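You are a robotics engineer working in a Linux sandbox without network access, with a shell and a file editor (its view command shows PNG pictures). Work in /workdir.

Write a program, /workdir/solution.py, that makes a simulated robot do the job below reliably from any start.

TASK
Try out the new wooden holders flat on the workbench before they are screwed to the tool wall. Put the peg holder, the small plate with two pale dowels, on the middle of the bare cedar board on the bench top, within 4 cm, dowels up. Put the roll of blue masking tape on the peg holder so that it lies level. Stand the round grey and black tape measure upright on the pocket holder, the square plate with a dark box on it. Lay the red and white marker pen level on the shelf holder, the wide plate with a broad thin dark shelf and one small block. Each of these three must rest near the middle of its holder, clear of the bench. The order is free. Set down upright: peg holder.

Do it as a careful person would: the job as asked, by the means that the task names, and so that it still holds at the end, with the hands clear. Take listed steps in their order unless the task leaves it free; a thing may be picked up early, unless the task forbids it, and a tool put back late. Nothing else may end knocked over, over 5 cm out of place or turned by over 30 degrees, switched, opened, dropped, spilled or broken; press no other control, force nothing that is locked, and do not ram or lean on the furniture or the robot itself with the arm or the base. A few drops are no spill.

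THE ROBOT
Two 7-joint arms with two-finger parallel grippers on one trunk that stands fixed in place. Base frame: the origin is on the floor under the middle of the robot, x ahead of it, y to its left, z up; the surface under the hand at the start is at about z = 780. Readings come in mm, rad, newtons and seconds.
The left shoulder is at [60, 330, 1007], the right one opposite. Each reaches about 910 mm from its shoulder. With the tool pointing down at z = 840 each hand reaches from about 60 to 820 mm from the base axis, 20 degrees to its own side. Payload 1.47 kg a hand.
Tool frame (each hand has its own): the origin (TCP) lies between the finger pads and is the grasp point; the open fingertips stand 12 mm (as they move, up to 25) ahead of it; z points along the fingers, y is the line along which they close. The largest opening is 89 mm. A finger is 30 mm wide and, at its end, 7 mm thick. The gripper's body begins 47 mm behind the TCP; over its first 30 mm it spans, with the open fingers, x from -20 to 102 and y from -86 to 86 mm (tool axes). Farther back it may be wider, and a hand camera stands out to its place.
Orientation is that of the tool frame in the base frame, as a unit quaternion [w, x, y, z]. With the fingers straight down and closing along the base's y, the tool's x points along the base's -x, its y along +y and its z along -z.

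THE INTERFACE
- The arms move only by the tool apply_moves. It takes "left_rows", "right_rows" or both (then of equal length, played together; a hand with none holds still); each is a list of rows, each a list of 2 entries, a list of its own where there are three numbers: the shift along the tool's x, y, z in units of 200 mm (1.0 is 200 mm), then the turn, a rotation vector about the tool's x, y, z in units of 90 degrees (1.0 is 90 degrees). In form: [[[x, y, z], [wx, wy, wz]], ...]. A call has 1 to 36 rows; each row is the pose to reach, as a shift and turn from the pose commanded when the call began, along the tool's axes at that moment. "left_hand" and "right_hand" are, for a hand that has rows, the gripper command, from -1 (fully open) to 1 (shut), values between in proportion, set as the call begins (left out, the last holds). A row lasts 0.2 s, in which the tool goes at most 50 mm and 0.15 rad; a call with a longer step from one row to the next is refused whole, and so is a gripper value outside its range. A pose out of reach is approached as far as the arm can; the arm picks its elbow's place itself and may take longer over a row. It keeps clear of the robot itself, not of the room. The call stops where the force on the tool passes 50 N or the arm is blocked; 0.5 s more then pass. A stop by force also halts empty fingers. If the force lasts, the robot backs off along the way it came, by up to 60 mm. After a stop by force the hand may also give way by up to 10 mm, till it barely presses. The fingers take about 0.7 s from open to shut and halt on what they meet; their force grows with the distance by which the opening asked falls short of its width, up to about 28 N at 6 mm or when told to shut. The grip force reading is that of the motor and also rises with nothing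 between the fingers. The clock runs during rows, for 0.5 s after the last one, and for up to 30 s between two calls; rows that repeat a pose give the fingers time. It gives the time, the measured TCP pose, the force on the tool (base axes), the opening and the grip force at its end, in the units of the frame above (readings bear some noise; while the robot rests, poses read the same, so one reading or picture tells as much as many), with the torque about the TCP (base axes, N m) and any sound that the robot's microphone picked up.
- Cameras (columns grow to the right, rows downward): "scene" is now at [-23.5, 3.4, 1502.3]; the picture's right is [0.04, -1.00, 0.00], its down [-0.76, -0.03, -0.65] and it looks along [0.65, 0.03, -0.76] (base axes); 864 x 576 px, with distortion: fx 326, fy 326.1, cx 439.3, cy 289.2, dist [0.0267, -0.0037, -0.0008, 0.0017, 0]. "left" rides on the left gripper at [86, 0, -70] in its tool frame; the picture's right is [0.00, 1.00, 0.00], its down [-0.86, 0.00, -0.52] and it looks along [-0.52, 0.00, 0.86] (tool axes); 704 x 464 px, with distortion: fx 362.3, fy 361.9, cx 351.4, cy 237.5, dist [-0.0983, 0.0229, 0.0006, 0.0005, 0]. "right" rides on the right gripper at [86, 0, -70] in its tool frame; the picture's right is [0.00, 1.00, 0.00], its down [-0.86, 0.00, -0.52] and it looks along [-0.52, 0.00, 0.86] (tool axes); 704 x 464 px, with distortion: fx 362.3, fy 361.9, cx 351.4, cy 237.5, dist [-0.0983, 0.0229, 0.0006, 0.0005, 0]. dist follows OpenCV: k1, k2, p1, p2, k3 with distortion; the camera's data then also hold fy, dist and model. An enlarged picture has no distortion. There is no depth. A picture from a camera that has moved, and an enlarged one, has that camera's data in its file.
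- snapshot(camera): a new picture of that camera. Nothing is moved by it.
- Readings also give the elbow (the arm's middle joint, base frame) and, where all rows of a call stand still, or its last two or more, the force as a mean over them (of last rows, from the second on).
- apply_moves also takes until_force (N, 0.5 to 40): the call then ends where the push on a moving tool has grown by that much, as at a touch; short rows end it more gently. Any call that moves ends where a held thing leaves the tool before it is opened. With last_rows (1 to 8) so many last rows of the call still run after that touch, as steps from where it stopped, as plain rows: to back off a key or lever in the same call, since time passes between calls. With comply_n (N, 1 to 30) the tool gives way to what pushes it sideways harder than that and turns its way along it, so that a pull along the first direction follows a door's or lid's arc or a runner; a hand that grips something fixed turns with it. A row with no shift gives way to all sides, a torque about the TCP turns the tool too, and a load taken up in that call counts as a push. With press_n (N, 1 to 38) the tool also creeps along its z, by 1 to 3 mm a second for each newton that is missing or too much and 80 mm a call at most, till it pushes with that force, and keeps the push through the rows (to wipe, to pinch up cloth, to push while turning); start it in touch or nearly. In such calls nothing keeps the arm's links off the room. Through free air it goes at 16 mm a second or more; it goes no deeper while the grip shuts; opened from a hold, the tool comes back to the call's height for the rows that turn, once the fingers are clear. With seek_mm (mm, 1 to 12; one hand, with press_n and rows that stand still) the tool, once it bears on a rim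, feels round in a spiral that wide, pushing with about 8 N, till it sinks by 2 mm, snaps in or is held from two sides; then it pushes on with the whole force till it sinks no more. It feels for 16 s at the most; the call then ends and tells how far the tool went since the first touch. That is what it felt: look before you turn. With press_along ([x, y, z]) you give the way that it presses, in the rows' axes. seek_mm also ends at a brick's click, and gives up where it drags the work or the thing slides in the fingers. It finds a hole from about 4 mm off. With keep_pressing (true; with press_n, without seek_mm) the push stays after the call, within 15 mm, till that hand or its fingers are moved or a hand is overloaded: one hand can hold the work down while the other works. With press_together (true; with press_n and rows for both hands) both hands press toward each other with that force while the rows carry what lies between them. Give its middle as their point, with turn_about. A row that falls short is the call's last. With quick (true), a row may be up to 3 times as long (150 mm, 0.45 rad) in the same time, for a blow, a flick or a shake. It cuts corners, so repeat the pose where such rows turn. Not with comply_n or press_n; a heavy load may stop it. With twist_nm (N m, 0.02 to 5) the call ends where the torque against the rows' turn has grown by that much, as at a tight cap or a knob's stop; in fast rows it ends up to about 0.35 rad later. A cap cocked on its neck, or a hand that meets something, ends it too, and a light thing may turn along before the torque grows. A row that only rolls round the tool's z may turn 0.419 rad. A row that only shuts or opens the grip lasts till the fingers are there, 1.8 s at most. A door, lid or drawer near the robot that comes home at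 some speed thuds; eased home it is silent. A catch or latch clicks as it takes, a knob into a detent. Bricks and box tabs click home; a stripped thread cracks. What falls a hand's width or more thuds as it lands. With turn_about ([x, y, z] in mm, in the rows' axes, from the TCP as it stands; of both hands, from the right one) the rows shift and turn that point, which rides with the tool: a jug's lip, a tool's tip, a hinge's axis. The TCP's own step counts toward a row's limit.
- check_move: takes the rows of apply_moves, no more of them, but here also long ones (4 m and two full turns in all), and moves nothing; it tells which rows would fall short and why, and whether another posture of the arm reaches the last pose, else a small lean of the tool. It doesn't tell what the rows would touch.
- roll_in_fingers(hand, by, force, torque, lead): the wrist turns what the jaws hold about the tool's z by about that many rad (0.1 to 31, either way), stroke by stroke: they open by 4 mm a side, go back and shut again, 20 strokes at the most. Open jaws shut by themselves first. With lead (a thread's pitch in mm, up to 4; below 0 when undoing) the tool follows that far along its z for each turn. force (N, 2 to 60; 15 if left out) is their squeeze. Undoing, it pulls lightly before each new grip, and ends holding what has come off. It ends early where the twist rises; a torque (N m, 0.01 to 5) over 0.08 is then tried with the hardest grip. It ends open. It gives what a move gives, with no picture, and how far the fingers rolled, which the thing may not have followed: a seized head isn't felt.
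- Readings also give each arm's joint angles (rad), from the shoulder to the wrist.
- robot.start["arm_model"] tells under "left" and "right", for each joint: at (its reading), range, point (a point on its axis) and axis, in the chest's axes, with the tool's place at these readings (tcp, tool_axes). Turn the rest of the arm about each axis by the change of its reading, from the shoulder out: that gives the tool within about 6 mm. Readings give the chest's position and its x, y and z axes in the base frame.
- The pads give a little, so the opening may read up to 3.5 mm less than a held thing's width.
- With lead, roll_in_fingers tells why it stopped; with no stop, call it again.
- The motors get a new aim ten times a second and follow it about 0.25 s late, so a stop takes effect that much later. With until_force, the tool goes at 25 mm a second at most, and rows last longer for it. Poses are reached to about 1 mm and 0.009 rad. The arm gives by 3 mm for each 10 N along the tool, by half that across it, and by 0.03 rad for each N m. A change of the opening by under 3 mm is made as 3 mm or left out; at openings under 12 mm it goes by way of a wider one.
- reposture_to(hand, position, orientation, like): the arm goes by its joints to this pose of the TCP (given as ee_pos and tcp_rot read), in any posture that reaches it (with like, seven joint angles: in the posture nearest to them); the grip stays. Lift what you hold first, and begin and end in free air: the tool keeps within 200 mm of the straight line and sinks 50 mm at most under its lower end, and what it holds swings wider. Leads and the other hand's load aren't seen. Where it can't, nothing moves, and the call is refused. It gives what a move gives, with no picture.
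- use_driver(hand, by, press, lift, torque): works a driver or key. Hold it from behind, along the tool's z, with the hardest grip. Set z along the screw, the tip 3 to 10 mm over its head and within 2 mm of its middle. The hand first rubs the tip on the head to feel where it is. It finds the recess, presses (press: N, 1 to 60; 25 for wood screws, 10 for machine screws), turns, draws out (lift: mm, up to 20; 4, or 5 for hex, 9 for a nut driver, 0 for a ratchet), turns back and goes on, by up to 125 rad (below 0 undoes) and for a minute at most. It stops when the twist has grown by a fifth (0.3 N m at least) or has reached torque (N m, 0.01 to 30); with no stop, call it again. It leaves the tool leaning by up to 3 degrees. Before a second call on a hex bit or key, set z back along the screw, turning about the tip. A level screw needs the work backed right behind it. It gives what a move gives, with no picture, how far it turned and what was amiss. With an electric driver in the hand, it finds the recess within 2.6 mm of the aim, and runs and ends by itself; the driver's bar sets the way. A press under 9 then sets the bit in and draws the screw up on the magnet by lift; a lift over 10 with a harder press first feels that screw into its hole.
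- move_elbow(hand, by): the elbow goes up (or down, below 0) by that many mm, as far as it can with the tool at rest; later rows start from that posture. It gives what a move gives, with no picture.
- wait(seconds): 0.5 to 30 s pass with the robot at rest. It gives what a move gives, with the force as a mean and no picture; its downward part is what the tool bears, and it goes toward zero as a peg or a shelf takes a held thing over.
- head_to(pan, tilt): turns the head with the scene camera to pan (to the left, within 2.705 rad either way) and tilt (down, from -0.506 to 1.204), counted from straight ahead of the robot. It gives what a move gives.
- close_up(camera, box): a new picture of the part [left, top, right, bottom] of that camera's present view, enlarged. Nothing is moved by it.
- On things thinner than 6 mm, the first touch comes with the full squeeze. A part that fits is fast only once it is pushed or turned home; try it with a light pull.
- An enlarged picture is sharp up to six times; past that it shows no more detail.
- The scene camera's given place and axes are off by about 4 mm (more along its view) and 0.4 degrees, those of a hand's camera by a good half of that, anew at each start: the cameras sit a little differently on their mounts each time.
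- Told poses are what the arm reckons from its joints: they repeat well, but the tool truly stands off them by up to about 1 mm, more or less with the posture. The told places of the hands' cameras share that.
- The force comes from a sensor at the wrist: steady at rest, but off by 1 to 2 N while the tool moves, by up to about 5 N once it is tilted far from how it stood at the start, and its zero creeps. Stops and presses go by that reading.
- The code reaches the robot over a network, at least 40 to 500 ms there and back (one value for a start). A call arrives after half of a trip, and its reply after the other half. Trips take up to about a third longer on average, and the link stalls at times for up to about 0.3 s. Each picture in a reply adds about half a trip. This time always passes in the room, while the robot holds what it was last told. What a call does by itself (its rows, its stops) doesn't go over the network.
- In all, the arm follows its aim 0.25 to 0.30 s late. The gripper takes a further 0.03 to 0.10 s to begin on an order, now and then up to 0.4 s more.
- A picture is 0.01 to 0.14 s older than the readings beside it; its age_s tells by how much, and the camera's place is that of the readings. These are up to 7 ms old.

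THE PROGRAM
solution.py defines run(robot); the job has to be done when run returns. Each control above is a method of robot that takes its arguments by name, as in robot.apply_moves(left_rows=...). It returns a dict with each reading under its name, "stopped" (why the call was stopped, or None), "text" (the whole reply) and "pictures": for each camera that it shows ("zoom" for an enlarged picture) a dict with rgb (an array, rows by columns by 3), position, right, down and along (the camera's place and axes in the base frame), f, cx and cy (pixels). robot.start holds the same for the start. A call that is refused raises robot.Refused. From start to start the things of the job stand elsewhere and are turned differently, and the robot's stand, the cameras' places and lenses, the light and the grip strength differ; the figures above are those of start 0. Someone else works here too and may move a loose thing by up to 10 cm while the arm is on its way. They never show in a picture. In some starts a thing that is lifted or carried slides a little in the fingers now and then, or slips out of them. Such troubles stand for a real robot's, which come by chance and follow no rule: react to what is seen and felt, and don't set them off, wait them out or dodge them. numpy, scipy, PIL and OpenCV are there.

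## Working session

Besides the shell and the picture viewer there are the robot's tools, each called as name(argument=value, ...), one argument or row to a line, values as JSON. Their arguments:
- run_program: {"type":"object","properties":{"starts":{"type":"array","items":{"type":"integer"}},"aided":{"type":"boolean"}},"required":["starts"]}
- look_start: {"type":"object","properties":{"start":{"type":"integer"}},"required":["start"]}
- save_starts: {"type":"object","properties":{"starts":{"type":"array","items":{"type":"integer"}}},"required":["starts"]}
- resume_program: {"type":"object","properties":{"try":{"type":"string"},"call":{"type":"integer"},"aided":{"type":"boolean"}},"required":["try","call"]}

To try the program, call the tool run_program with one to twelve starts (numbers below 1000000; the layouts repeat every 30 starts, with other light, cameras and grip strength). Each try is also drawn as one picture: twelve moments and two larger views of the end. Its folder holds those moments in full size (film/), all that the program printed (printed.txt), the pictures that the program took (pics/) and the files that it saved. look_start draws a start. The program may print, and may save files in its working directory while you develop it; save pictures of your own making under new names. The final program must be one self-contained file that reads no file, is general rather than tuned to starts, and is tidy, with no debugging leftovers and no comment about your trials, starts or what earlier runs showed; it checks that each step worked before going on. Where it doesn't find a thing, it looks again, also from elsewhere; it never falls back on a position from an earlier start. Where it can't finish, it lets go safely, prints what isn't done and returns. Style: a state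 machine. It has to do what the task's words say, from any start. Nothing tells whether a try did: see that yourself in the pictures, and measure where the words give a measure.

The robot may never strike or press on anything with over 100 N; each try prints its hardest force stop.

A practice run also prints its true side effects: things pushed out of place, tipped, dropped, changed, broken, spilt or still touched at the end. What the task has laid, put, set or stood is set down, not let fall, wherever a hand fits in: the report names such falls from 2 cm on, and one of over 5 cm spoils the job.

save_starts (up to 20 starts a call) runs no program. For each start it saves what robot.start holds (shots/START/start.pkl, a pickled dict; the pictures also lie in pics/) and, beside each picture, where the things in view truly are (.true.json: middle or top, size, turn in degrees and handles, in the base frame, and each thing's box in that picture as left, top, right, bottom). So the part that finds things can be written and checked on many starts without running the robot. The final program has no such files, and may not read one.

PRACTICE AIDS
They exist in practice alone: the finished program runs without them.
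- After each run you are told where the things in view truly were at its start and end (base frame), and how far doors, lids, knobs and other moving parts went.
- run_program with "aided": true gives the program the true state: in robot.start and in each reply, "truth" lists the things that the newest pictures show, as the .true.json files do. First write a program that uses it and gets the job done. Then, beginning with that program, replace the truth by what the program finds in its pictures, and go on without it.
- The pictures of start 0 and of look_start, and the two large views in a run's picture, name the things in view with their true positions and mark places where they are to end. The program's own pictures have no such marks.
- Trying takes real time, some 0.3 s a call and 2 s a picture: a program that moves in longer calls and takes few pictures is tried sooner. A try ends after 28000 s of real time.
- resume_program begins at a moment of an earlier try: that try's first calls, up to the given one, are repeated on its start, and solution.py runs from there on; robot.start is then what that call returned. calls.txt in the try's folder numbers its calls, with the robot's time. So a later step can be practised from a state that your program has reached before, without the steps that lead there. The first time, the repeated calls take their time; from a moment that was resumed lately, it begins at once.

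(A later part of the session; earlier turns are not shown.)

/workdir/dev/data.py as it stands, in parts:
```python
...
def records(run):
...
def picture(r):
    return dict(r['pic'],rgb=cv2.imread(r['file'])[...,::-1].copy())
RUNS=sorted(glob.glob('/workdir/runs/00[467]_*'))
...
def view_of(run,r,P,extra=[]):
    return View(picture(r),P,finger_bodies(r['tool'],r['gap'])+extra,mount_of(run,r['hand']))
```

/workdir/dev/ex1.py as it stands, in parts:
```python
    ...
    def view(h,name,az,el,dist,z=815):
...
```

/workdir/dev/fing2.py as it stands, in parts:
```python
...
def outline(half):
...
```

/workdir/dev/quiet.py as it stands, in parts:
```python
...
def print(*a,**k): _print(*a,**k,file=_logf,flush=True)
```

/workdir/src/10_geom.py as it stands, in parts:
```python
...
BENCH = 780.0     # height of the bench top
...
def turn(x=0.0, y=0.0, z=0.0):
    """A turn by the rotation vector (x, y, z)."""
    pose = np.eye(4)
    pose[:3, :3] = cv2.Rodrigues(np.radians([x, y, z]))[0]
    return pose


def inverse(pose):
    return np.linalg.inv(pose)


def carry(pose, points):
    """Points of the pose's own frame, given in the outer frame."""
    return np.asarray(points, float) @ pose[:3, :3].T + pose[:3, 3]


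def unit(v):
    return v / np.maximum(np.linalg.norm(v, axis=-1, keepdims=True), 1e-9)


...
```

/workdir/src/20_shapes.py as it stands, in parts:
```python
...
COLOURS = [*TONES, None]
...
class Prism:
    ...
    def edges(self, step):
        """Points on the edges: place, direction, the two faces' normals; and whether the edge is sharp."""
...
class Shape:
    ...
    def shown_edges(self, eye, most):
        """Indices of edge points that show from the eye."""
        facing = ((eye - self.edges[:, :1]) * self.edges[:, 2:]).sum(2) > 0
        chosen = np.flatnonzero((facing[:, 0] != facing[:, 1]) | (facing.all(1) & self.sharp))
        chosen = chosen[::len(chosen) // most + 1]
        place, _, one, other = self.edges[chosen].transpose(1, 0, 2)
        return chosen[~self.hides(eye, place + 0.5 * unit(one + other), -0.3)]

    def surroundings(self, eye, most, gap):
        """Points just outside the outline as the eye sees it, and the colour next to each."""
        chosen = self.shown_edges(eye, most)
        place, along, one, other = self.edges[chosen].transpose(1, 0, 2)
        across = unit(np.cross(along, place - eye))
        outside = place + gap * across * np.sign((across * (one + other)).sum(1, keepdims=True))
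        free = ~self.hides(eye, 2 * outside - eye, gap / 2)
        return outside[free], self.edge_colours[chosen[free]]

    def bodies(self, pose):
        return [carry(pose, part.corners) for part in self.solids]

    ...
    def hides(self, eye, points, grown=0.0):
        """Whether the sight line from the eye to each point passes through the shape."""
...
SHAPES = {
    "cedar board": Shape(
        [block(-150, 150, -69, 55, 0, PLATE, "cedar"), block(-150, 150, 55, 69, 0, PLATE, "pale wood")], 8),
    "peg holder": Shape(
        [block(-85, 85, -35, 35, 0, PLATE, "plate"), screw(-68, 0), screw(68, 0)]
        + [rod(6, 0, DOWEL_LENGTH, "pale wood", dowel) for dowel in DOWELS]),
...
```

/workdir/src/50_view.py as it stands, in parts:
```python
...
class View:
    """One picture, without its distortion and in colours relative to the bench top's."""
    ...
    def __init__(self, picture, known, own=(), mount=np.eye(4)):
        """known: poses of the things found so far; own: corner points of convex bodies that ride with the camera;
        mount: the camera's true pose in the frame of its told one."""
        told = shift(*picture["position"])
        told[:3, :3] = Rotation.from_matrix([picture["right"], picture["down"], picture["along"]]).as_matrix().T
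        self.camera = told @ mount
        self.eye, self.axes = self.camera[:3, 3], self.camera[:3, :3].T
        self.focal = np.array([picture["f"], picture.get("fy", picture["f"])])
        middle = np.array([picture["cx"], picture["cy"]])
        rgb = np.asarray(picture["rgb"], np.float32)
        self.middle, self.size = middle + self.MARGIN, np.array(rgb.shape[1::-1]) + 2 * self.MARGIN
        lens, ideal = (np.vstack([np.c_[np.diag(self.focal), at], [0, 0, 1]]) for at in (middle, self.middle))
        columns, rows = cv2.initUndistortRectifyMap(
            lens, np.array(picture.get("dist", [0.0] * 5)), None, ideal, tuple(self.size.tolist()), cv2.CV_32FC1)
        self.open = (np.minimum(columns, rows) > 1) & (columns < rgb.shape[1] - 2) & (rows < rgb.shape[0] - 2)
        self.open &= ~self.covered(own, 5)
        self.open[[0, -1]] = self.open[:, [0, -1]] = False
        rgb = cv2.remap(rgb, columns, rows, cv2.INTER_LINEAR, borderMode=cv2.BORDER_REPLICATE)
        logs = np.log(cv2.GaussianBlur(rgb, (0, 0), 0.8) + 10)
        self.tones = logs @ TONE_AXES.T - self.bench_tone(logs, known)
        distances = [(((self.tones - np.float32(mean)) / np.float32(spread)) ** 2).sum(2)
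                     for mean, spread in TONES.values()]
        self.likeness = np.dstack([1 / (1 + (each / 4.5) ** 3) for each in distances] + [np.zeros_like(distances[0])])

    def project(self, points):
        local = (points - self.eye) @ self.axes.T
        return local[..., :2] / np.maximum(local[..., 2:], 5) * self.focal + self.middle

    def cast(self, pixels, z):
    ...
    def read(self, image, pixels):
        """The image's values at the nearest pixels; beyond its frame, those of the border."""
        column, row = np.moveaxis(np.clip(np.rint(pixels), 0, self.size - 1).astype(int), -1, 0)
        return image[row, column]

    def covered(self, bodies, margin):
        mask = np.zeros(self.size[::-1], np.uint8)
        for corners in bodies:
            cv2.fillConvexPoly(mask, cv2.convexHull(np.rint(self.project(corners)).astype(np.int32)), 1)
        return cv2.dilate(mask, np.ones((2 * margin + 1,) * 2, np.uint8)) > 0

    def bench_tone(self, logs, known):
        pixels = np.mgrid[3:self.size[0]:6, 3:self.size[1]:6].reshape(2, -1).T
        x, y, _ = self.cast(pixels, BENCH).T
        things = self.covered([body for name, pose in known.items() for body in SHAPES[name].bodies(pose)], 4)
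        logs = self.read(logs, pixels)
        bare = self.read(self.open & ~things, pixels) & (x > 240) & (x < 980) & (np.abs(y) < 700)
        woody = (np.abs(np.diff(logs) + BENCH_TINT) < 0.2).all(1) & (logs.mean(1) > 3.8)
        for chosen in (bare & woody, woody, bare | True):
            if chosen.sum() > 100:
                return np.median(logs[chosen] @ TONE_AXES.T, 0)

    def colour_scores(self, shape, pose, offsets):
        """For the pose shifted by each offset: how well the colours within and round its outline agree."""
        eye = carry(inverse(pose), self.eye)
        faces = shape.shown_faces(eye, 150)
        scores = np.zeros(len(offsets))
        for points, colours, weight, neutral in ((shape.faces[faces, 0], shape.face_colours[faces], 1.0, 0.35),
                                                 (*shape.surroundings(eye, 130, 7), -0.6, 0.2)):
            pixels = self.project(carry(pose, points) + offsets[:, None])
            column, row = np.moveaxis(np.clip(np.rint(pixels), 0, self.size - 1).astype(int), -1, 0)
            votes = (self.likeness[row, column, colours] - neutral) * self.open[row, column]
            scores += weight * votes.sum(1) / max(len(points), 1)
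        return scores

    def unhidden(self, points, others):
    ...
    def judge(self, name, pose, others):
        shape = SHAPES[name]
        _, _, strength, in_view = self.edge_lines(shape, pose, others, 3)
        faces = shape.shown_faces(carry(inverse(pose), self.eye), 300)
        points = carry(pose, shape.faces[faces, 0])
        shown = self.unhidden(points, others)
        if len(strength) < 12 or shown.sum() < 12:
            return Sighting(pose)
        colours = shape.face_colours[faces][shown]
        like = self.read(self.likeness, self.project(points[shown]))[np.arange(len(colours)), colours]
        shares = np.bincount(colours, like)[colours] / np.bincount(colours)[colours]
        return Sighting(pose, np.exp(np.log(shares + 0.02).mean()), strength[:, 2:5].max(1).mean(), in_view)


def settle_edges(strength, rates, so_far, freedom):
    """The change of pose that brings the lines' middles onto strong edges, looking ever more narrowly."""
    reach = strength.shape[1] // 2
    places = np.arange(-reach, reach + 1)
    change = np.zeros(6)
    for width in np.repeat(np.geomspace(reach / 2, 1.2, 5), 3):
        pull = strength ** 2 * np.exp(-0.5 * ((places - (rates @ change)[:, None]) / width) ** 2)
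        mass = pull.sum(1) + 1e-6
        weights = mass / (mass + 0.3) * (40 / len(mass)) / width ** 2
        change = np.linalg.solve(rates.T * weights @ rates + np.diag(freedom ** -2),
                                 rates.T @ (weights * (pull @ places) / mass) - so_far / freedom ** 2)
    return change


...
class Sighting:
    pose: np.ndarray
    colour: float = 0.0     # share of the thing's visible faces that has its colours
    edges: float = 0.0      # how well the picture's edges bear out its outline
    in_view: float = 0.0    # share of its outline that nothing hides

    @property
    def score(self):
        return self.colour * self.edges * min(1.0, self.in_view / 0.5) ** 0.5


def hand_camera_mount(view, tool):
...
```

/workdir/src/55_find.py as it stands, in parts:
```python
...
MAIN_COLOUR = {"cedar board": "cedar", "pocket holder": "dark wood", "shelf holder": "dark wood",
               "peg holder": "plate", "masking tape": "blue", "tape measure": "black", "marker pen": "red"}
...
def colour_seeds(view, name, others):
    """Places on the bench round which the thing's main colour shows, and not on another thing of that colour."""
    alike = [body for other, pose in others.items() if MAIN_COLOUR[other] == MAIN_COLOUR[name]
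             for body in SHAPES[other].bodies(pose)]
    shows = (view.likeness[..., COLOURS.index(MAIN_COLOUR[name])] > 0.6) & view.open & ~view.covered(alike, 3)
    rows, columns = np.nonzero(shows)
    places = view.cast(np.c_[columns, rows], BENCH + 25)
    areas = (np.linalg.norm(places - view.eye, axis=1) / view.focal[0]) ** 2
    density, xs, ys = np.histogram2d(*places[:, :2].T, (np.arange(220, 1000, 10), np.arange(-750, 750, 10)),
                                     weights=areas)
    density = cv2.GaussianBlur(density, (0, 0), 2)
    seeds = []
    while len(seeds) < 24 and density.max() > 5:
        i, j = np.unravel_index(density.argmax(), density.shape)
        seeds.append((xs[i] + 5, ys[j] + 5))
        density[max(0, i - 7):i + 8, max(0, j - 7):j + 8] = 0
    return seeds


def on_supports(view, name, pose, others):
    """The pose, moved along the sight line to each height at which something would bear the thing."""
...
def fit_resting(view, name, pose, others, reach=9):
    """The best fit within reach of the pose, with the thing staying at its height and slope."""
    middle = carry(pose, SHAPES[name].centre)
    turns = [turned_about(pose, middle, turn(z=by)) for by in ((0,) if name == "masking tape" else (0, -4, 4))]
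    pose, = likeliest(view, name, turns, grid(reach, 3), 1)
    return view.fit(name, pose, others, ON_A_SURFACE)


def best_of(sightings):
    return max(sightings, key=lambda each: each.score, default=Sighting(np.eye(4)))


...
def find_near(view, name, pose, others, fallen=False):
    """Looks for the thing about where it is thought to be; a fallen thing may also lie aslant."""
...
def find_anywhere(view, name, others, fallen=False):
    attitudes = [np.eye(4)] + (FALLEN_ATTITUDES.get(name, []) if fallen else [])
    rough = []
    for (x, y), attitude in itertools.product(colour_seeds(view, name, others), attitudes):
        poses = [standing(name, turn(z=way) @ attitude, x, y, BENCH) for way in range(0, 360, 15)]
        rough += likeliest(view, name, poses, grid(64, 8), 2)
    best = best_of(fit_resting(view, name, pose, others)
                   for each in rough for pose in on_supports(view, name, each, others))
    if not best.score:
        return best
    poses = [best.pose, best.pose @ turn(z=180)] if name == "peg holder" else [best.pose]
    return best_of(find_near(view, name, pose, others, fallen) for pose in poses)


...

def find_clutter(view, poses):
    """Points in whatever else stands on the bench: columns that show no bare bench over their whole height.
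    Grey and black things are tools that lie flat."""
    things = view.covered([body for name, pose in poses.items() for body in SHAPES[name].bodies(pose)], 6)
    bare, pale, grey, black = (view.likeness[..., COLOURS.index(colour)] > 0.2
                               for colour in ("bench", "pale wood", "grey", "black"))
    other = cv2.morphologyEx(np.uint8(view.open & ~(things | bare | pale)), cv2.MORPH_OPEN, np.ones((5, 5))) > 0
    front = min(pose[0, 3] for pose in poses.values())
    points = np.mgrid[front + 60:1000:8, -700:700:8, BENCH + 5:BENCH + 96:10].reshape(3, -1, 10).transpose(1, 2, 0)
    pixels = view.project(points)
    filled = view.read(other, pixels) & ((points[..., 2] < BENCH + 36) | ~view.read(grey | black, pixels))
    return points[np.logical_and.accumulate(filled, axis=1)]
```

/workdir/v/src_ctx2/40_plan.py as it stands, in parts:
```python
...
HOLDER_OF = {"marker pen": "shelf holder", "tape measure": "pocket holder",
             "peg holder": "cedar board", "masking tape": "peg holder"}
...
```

View /workdir/v/a.png

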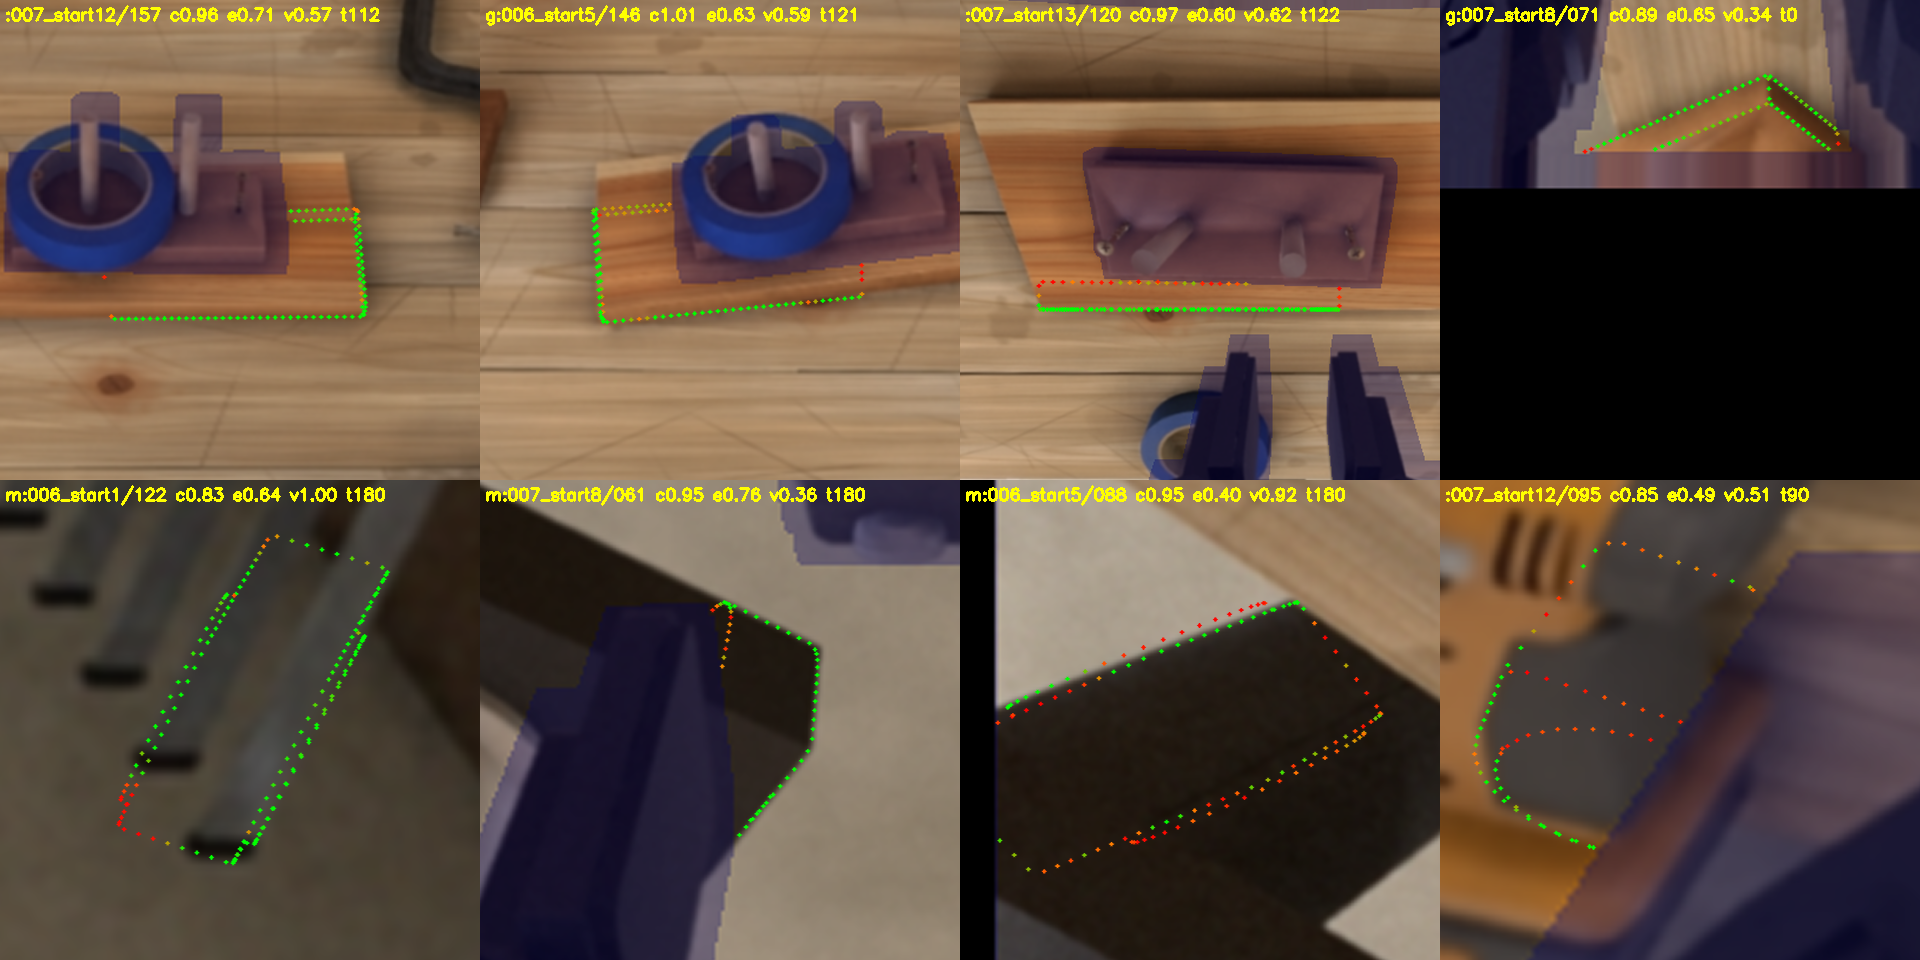

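```bash
cd /workdir; python3 - <<'E'
p='src/20_shapes.py'; s=open(p).read()
old=s[s.index('    def surroundings'):s.index('    def bodies')]
s=s.replace(old,'''    def outline(self, eye, most, gap):
        """Points on the outline as the eye sees it, points that lie outside it by the gap, and the colours within."""
        chosen = self.shown_edges(eye, most)
        place, along, one, other = self.edges[chosen].transpose(1, 0, 2)
        across = unit(np.cross(along, place - eye))
        outside = place + gap * across * np.sign((across * (one + other)).sum(1, keepdims=True))
        free = ~self.hides(eye, 2 * outside - eye, gap / 2)
        return place[free], outside[free], self.edge_colours[chosen[free]]

''')
open(p,'w').write(s)
p='src/50_view.py'; s=open(p).read()
s=s.replace("(*shape.surroundings(eye, 130, 7), -0.6, 0.2)","(*shape.outline(eye, 130, 7)[1:], -0.6, 0.2)")
s=s.replace('''        self.likeness = np.dstack([1 / (1 + (each / 4.5) ** 3) for each in distances] + [np.zeros_like(distances[0])])
''','''        self.likeness = np.dstack([1 / (1 + (each / 4.5) ** 3) for each in distances] + [np.zeros_like(distances[0])])
        self.bare = self.shows("bench", 0.2) | self.shows("pale wood", 0.2)

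    def shows(self, colour, least):
        return self.likeness[..., COLOURS.index(colour)] > least
''')
s=s.replace('''    def covered(self, bodies, margin):
        mask = np.zeros(self.size[::-1], np.uint8)
        for corners in bodies:
            cv2.fillConvexPoly(mask, cv2.convexHull(np.rint(self.project(corners)).astype(np.int32)), 1)
''','''    def covered(self, bodies, margin, filled=True):
        """Where the convex bodies, or their outlines alone, lie in the picture."""
        mask = np.zeros(self.size[::-1], np.uint8)
        for corners in bodies:
            hull = cv2.convexHull(np.rint(self.project(corners)).astype(np.int32))
            cv2.drawContours(mask, [hull], 0, 1, cv2.FILLED if filled else 1)
''')
s=s.replace("things = self.covered([body for name, pose in known.items() for body in SHAPES[name].bodies(pose)], 4)","things = self.covered(bodies_of(known), 4)")
s=s.replace('''        return Sighting(pose, np.exp(np.log(shares + 0.02).mean()), strength[:, 2:5].max(1).mean(), in_view)
''','''        return Sighting(pose, np.exp(np.log(shares + 0.02).mean()), strength[:, 2:5].max(1).mean(), in_view)

    def standing_out(self, name, pose, others):
        """Share of the thing's outline that is in view, is no other thing's too, and borders on bench or on them."""
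        on, outside, _ = SHAPES[name].outline(carry(inverse(pose), self.eye), 200, 8)
        on, outside, bodies = carry(pose, on), carry(pose, outside), bodies_of(others)
        own = self.unhidden(on, others) & ~self.read(self.covered(bodies, 3, False), self.project(on))
        return (own & self.read(self.bare | self.covered(bodies, 2), self.project(outside))).sum() / max(len(on), 1)
''')
s=s.replace('''def settle_edges(''','''def bodies_of(poses):
    return [body for name, pose in poses.items() for body in SHAPES[name].bodies(pose)]


def settle_edges(''')
s=s.replace('''    in_view: float = 0.0    # share of its outline that nothing hides

    @property
    def score(self):
        return self.colour * self.edges * min(1.0, self.in_view / 0.5) ** 0.5
''','''    in_view: float = 0.0    # share of its outline that nothing hides
    trust: float = 1.0      # less for a thing that turns up far off and doesn't stand out there

    @property
    def score(self):
        return self.trust * self.colour * self.edges * min(1.0, self.in_view / 0.5) ** 0.5
''')
open(p,'w').write(s)
p='src/55_find.py'; s=open(p).read()
s=s.replace('''    alike = [body for other, pose in others.items() if MAIN_COLOUR[other] == MAIN_COLOUR[name]
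             for body in SHAPES[other].bodies(pose)]
    shows = (view.likeness[..., COLOURS.index(MAIN_COLOUR[name])] > 0.6) & view.open & ~view.covered(alike, 3)
    rows, columns = np.nonzero(shows)
''','''    alike = bodies_of({other: pose for other, pose in others.items() if MAIN_COLOUR[other] == MAIN_COLOUR[name]})
    rows, columns = np.nonzero(view.shows(MAIN_COLOUR[name], 0.6) & view.open & ~view.covered(alike, 3))
''')
s=s.replace('''    best = best_of(fit_resting(view, name, pose, others)
                   for each in rough for pose in on_supports(view, name, each, others))
    if not best.score:
        return best
    poses = [best.pose, best.pose @ turn(z=180)] if name == "peg holder" else [best.pose]
    return best_of(find_near(view, name, pose, others, fallen) for pose in poses)
''','''
    def weighed(sighting):
        return replace(sighting, trust=min(1.0, view.standing_out(name, sighting.pose, others) / 0.65) ** 2)

    fits = (fit_resting(view, name, pose, others) for each in rough for pose in on_supports(view, name, each, others))
    best = best_of(weighed(each) for each in fits if each.score > 0.05)
    if not best.score:
        return best
    poses = [best.pose, best.pose @ turn(z=180)] if name == "peg holder" else [best.pose]
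    return best_of(weighed(find_near(view, name, pose, others, fallen)) for pose in poses)
''')
i=s.index('def find_clutter')
s=s[:i]+'''def find_clutter(view, poses):
    """Points in whatever else stands on the bench: columns that show no bare bench over their whole height.
    Grey and black things are tools that lie flat."""
    other = view.open & ~view.bare & ~view.covered(bodies_of(poses), 6)
    other = cv2.morphologyEx(np.uint8(other), cv2.MORPH_OPEN, np.ones((5, 5))) > 0
    tools = view.shows("grey", 0.2) | view.shows("black", 0.2)
    front = min(pose[0, 3] for pose in poses.values())
    points = np.mgrid[front + 60:1000:8, -700:700:8, BENCH + 5:BENCH + 96:10].reshape(3, -1, 10).transpose(1, 2, 0)
    pixels = view.project(points)
    filled = view.read(other, pixels) & ((points[..., 2] < BENCH + 36) | ~view.read(tools, pixels))
    return points[np.logical_and.accumulate(filled, axis=1) & filled[:, 1:2]]
'''
open(p,'w').write(s)
E
cat > dev/tfalse.py <<'E'
exec(open('/workdir/dev/ov.py').read())
from collections import defaultdict
np.set_printoptions(precision=2); S=defaultdict(list)
for run in RUNS[1:][int(sys.argv[1])::4]:
    R=records(run); Z=[r for r in R if r['cam']=='zoom']
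    jobs=[(Z[-1],n) for n in ('peg holder','tape measure')]
    for ph in('hover','back'):
        jobs+=[(r,r['target']) for r in R if r['phase']==ph and r['target'] in('peg holder','tape measure')][:2]
    jobs+=[(r,HOLDER_OF[r['target']]) for r in R if r['phase']=='over' and r['target']=='masking tape'][:1]
    alljobs=[(z,n) for z in(Z[0],Z[-1]) for n in MAIN_COLOUR]+[(r,r['target']) for r in R if r['phase'] in('hover','back')]+[(r,HOLDER_OF[r['target']]) for r in R if r['phase']=='over']
    for k,(r,n) in enumerate(jobs+alljobs):
        P=dict(r['poses']); t=r['target']; extra=SHAPES[t].bodies(P.pop(t)) if r['phase']=='over' else []
        v=view_of(run,r,P,extra) if r['hand'] else View(picture(r),P)
        T=P.pop(n); key='hand' if r['hand'] else 'scene'
        if k<len(jobs):
            v.open=v.open&~v.covered(SHAPES[n].bodies(T),6); g=find_anywhere(v,n,P,True); S[key,n,'false'].append(g.score)
            if g.score>.28: print(r['file'][14:],n,'false %.2f'%g.score,g.pose[:3,3].round(),flush=True)
        else:
            g=find_near(v,n,T,P)
            if g.in_view>.3: S[key,n,'share'].append(v.standing_out(n,g.pose,P))
for k in sorted(S): A=np.sort(S[k]); print(k,A[-4:] if k[2]=='false' else (A[:3],np.median(A).round(2)))
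E
export OMP_NUM_THREADS=1; time (timeout 560 python3 dev/tfalse.py 0 > v/f0.txt & timeout 560 python3 dev/tfalse.py 1 > v/f1.txt; wait); cat v/f0.txt v/f1.txt
```

```text
006_start1/pics/122_zoom.png peg holder false 0.43 [479.  29. 822.]
006_start1/pics/122_zoom.png tape measure false 0.38 [ 724. -194.  815.]
006_start5/pics/146_zoom.png tape measure false 0.29 [ 802. -106.  815.]
007_start12/pics/157_zoom.png peg holder false 0.43 [495. -69. 820.]
007_start12/pics/157_zoom.png tape measure false 0.36 [ 820. -249.  813.]
007_start16/pics/144_zoom.png peg holder false 0.42 [478.  83. 820.]
007_start16/pics/144_zoom.png tape measure false 0.37 [ 741. -191.  814.]
007_start8/pics/126_zoom.png peg holder false 0.36 [523. -42. 820.]
007_start8/pics/126_zoom.png tape measure false 0.35 [ 822. -288.  814.]
('hand', 'cedar board', 'share') (array([0.68, 0.71, 0.72]), np.float64(0.72))
('hand', 'marker pen', 'share') (array([0.65, 0.66, 0.69]), np.float64(0.84))
('hand', 'masking tape', 'share') (array([0.61, 0.66, 0.67]), np.float64(0.7))
('hand', 'peg holder', 'false') [0.23 0.24 0.24 0.27]
('hand', 'peg holder', 'share') (array([0.5 , 0.52, 0.63]), np.float64(0.97))
('hand', 'pocket holder', 'share') (array([0.42, 0.7 , 0.73]), np.float64(0.73))
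('hand', 'shelf holder', 'share') (array([0.46, 0.46, 0.47]), np.float64(0.47))
('hand', 'tape measure', 'false') [0.07 0.13 0.2  0.24]
('hand', 'tape measure', 'share') (array([0.51, 0.53, 0.56]), np.float64(0.77))
('scene', 'cedar board', 'share') (array([0.82, 0.84, 0.84]), np.float64(0.88))
('scene', 'marker pen', 'share') (array([0.22, 0.34, 0.34]), np.float64(0.74))
('scene', 'masking tape', 'share') (array([0.32, 0.4 , 0.43]), np.float64(0.7))
('scene', 'peg holder', 'false') [0.36 0.42 0.43 0.43]
('scene', 'peg holder', 'share') (array([0.3 , 0.3 , 0.37]), np.float64(0.67))
('scene', 'pocket holder', 'share') (array([0.76, 0.8 , 0.85]), np.float64(0.94))
('scene', 'shelf holder', 'share') (array([0.86, 0.89, 0.89]), np.float64(0.96))
('scene', 'tape measure', 'false') [0.35 0.36 0.37 0.38]
('scene', 'tape measure', 'share') (array([0.29, 0.38, 0.49]), np.float64(0.78))
006_start2/pics/121_zoom.png peg holder false 0.35 [494. -12. 818.]
006_start2/pics/121_zoom.png tape measure false 0.32 [ 765. -200.  815.]
006_start2/pics/059_right.png tape measure false 0.33 [ 683. -244.  814.]
006_start6/pics/122_zoom.png peg holder false 0.35 [652.  84. 831.]
006_start6/pics/122_zoom.png tape measure false 0.34 [ 824. -278.  814.]
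007_start13/pics/157_zoom.png peg holder false 0.40 [559.  28. 834.]
007_start13/pics/157_zoom.png tape measure false 0.35 [ 872. -262.  814.]
007_start13/pics/139_left.png peg holder false 0.33 [586. -28. 820.]
007_start17/pics/126_zoom.png peg holder false 0.41 [419.  -7. 819.]
007_start17/pics/126_zoom.png tape measure false 0.29 [ 754. -257.  815.]
007_start17/pics/043_right.png tape measure false 0.28 [ 203. -327.  798.]
007_start9/pics/126_zoom.png peg holder false 0.30 [719. 478. 818.]
007_start9/pics/126_zoom.png tape measure false 0.34 [ 785. -192.  815.]
007_start9/pics/042_right.png tape measure false 0.31 [ 249. -333.  798.]
('hand', 'cedar board', 'share') (array([0.67, 0.71, 0.72]), np.float64(0.72))
('hand', 'marker pen', 'share') (array([0.72, 0.74, 0.74]), np.float64(0.91))
('hand', 'masking tape', 'share') (array([0.62, 0.69, 0.69]), np.float64(0.84))
('hand', 'peg holder', 'false') [0.21 0.22 0.27 0.33]
('hand', 'peg holder', 'share') (array([0.52, 0.54, 0.56]), np.float64(0.94))
('hand', 'pocket holder', 'share') (array([0.67, 0.8 , 0.81]), np.float64(0.81))
('hand', 'shelf holder', 'share') (array([0.34, 0.45, 0.52]), np.float64(0.52))
('hand', 'tape measure', 'false') [0.22 0.28 0.31 0.33]
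('hand', 'tape measure', 'share') (array([0.62, 0.64, 0.66]), np.float64(0.88))
('scene', 'cedar board', 'share') (array([0.81, 0.84, 0.84]), np.float64(0.96))
('scene', 'marker pen', 'share') (array([0.14, 0.16, 0.27]), np.float64(0.78))
('scene', 'masking tape', 'share') (array([0.34, 0.38, 0.38]), np.float64(0.71))
('scene', 'peg holder', 'false') [0.35 0.35 0.4  0.41]
('scene', 'peg holder', 'share') (array([0.31, 0.37, 0.42]), np.float64(0.64))
('scene', 'pocket holder', 'share') (array([0.75, 0.82, 0.83]), np.float64(0.92))
('scene', 'shelf holder', 'share') (array([0.86, 0.88, 0.9 ]), np.float64(0.94))
('scene', 'tape measure', 'false') [0.32 0.34 0.34 0.35]
('scene', 'tape measure', 'share') (array([0.32, 0.38, 0.52]), np.float64(0.83))
real	7m55.123s
user	15m14.324s
sys	0m1.916s
```

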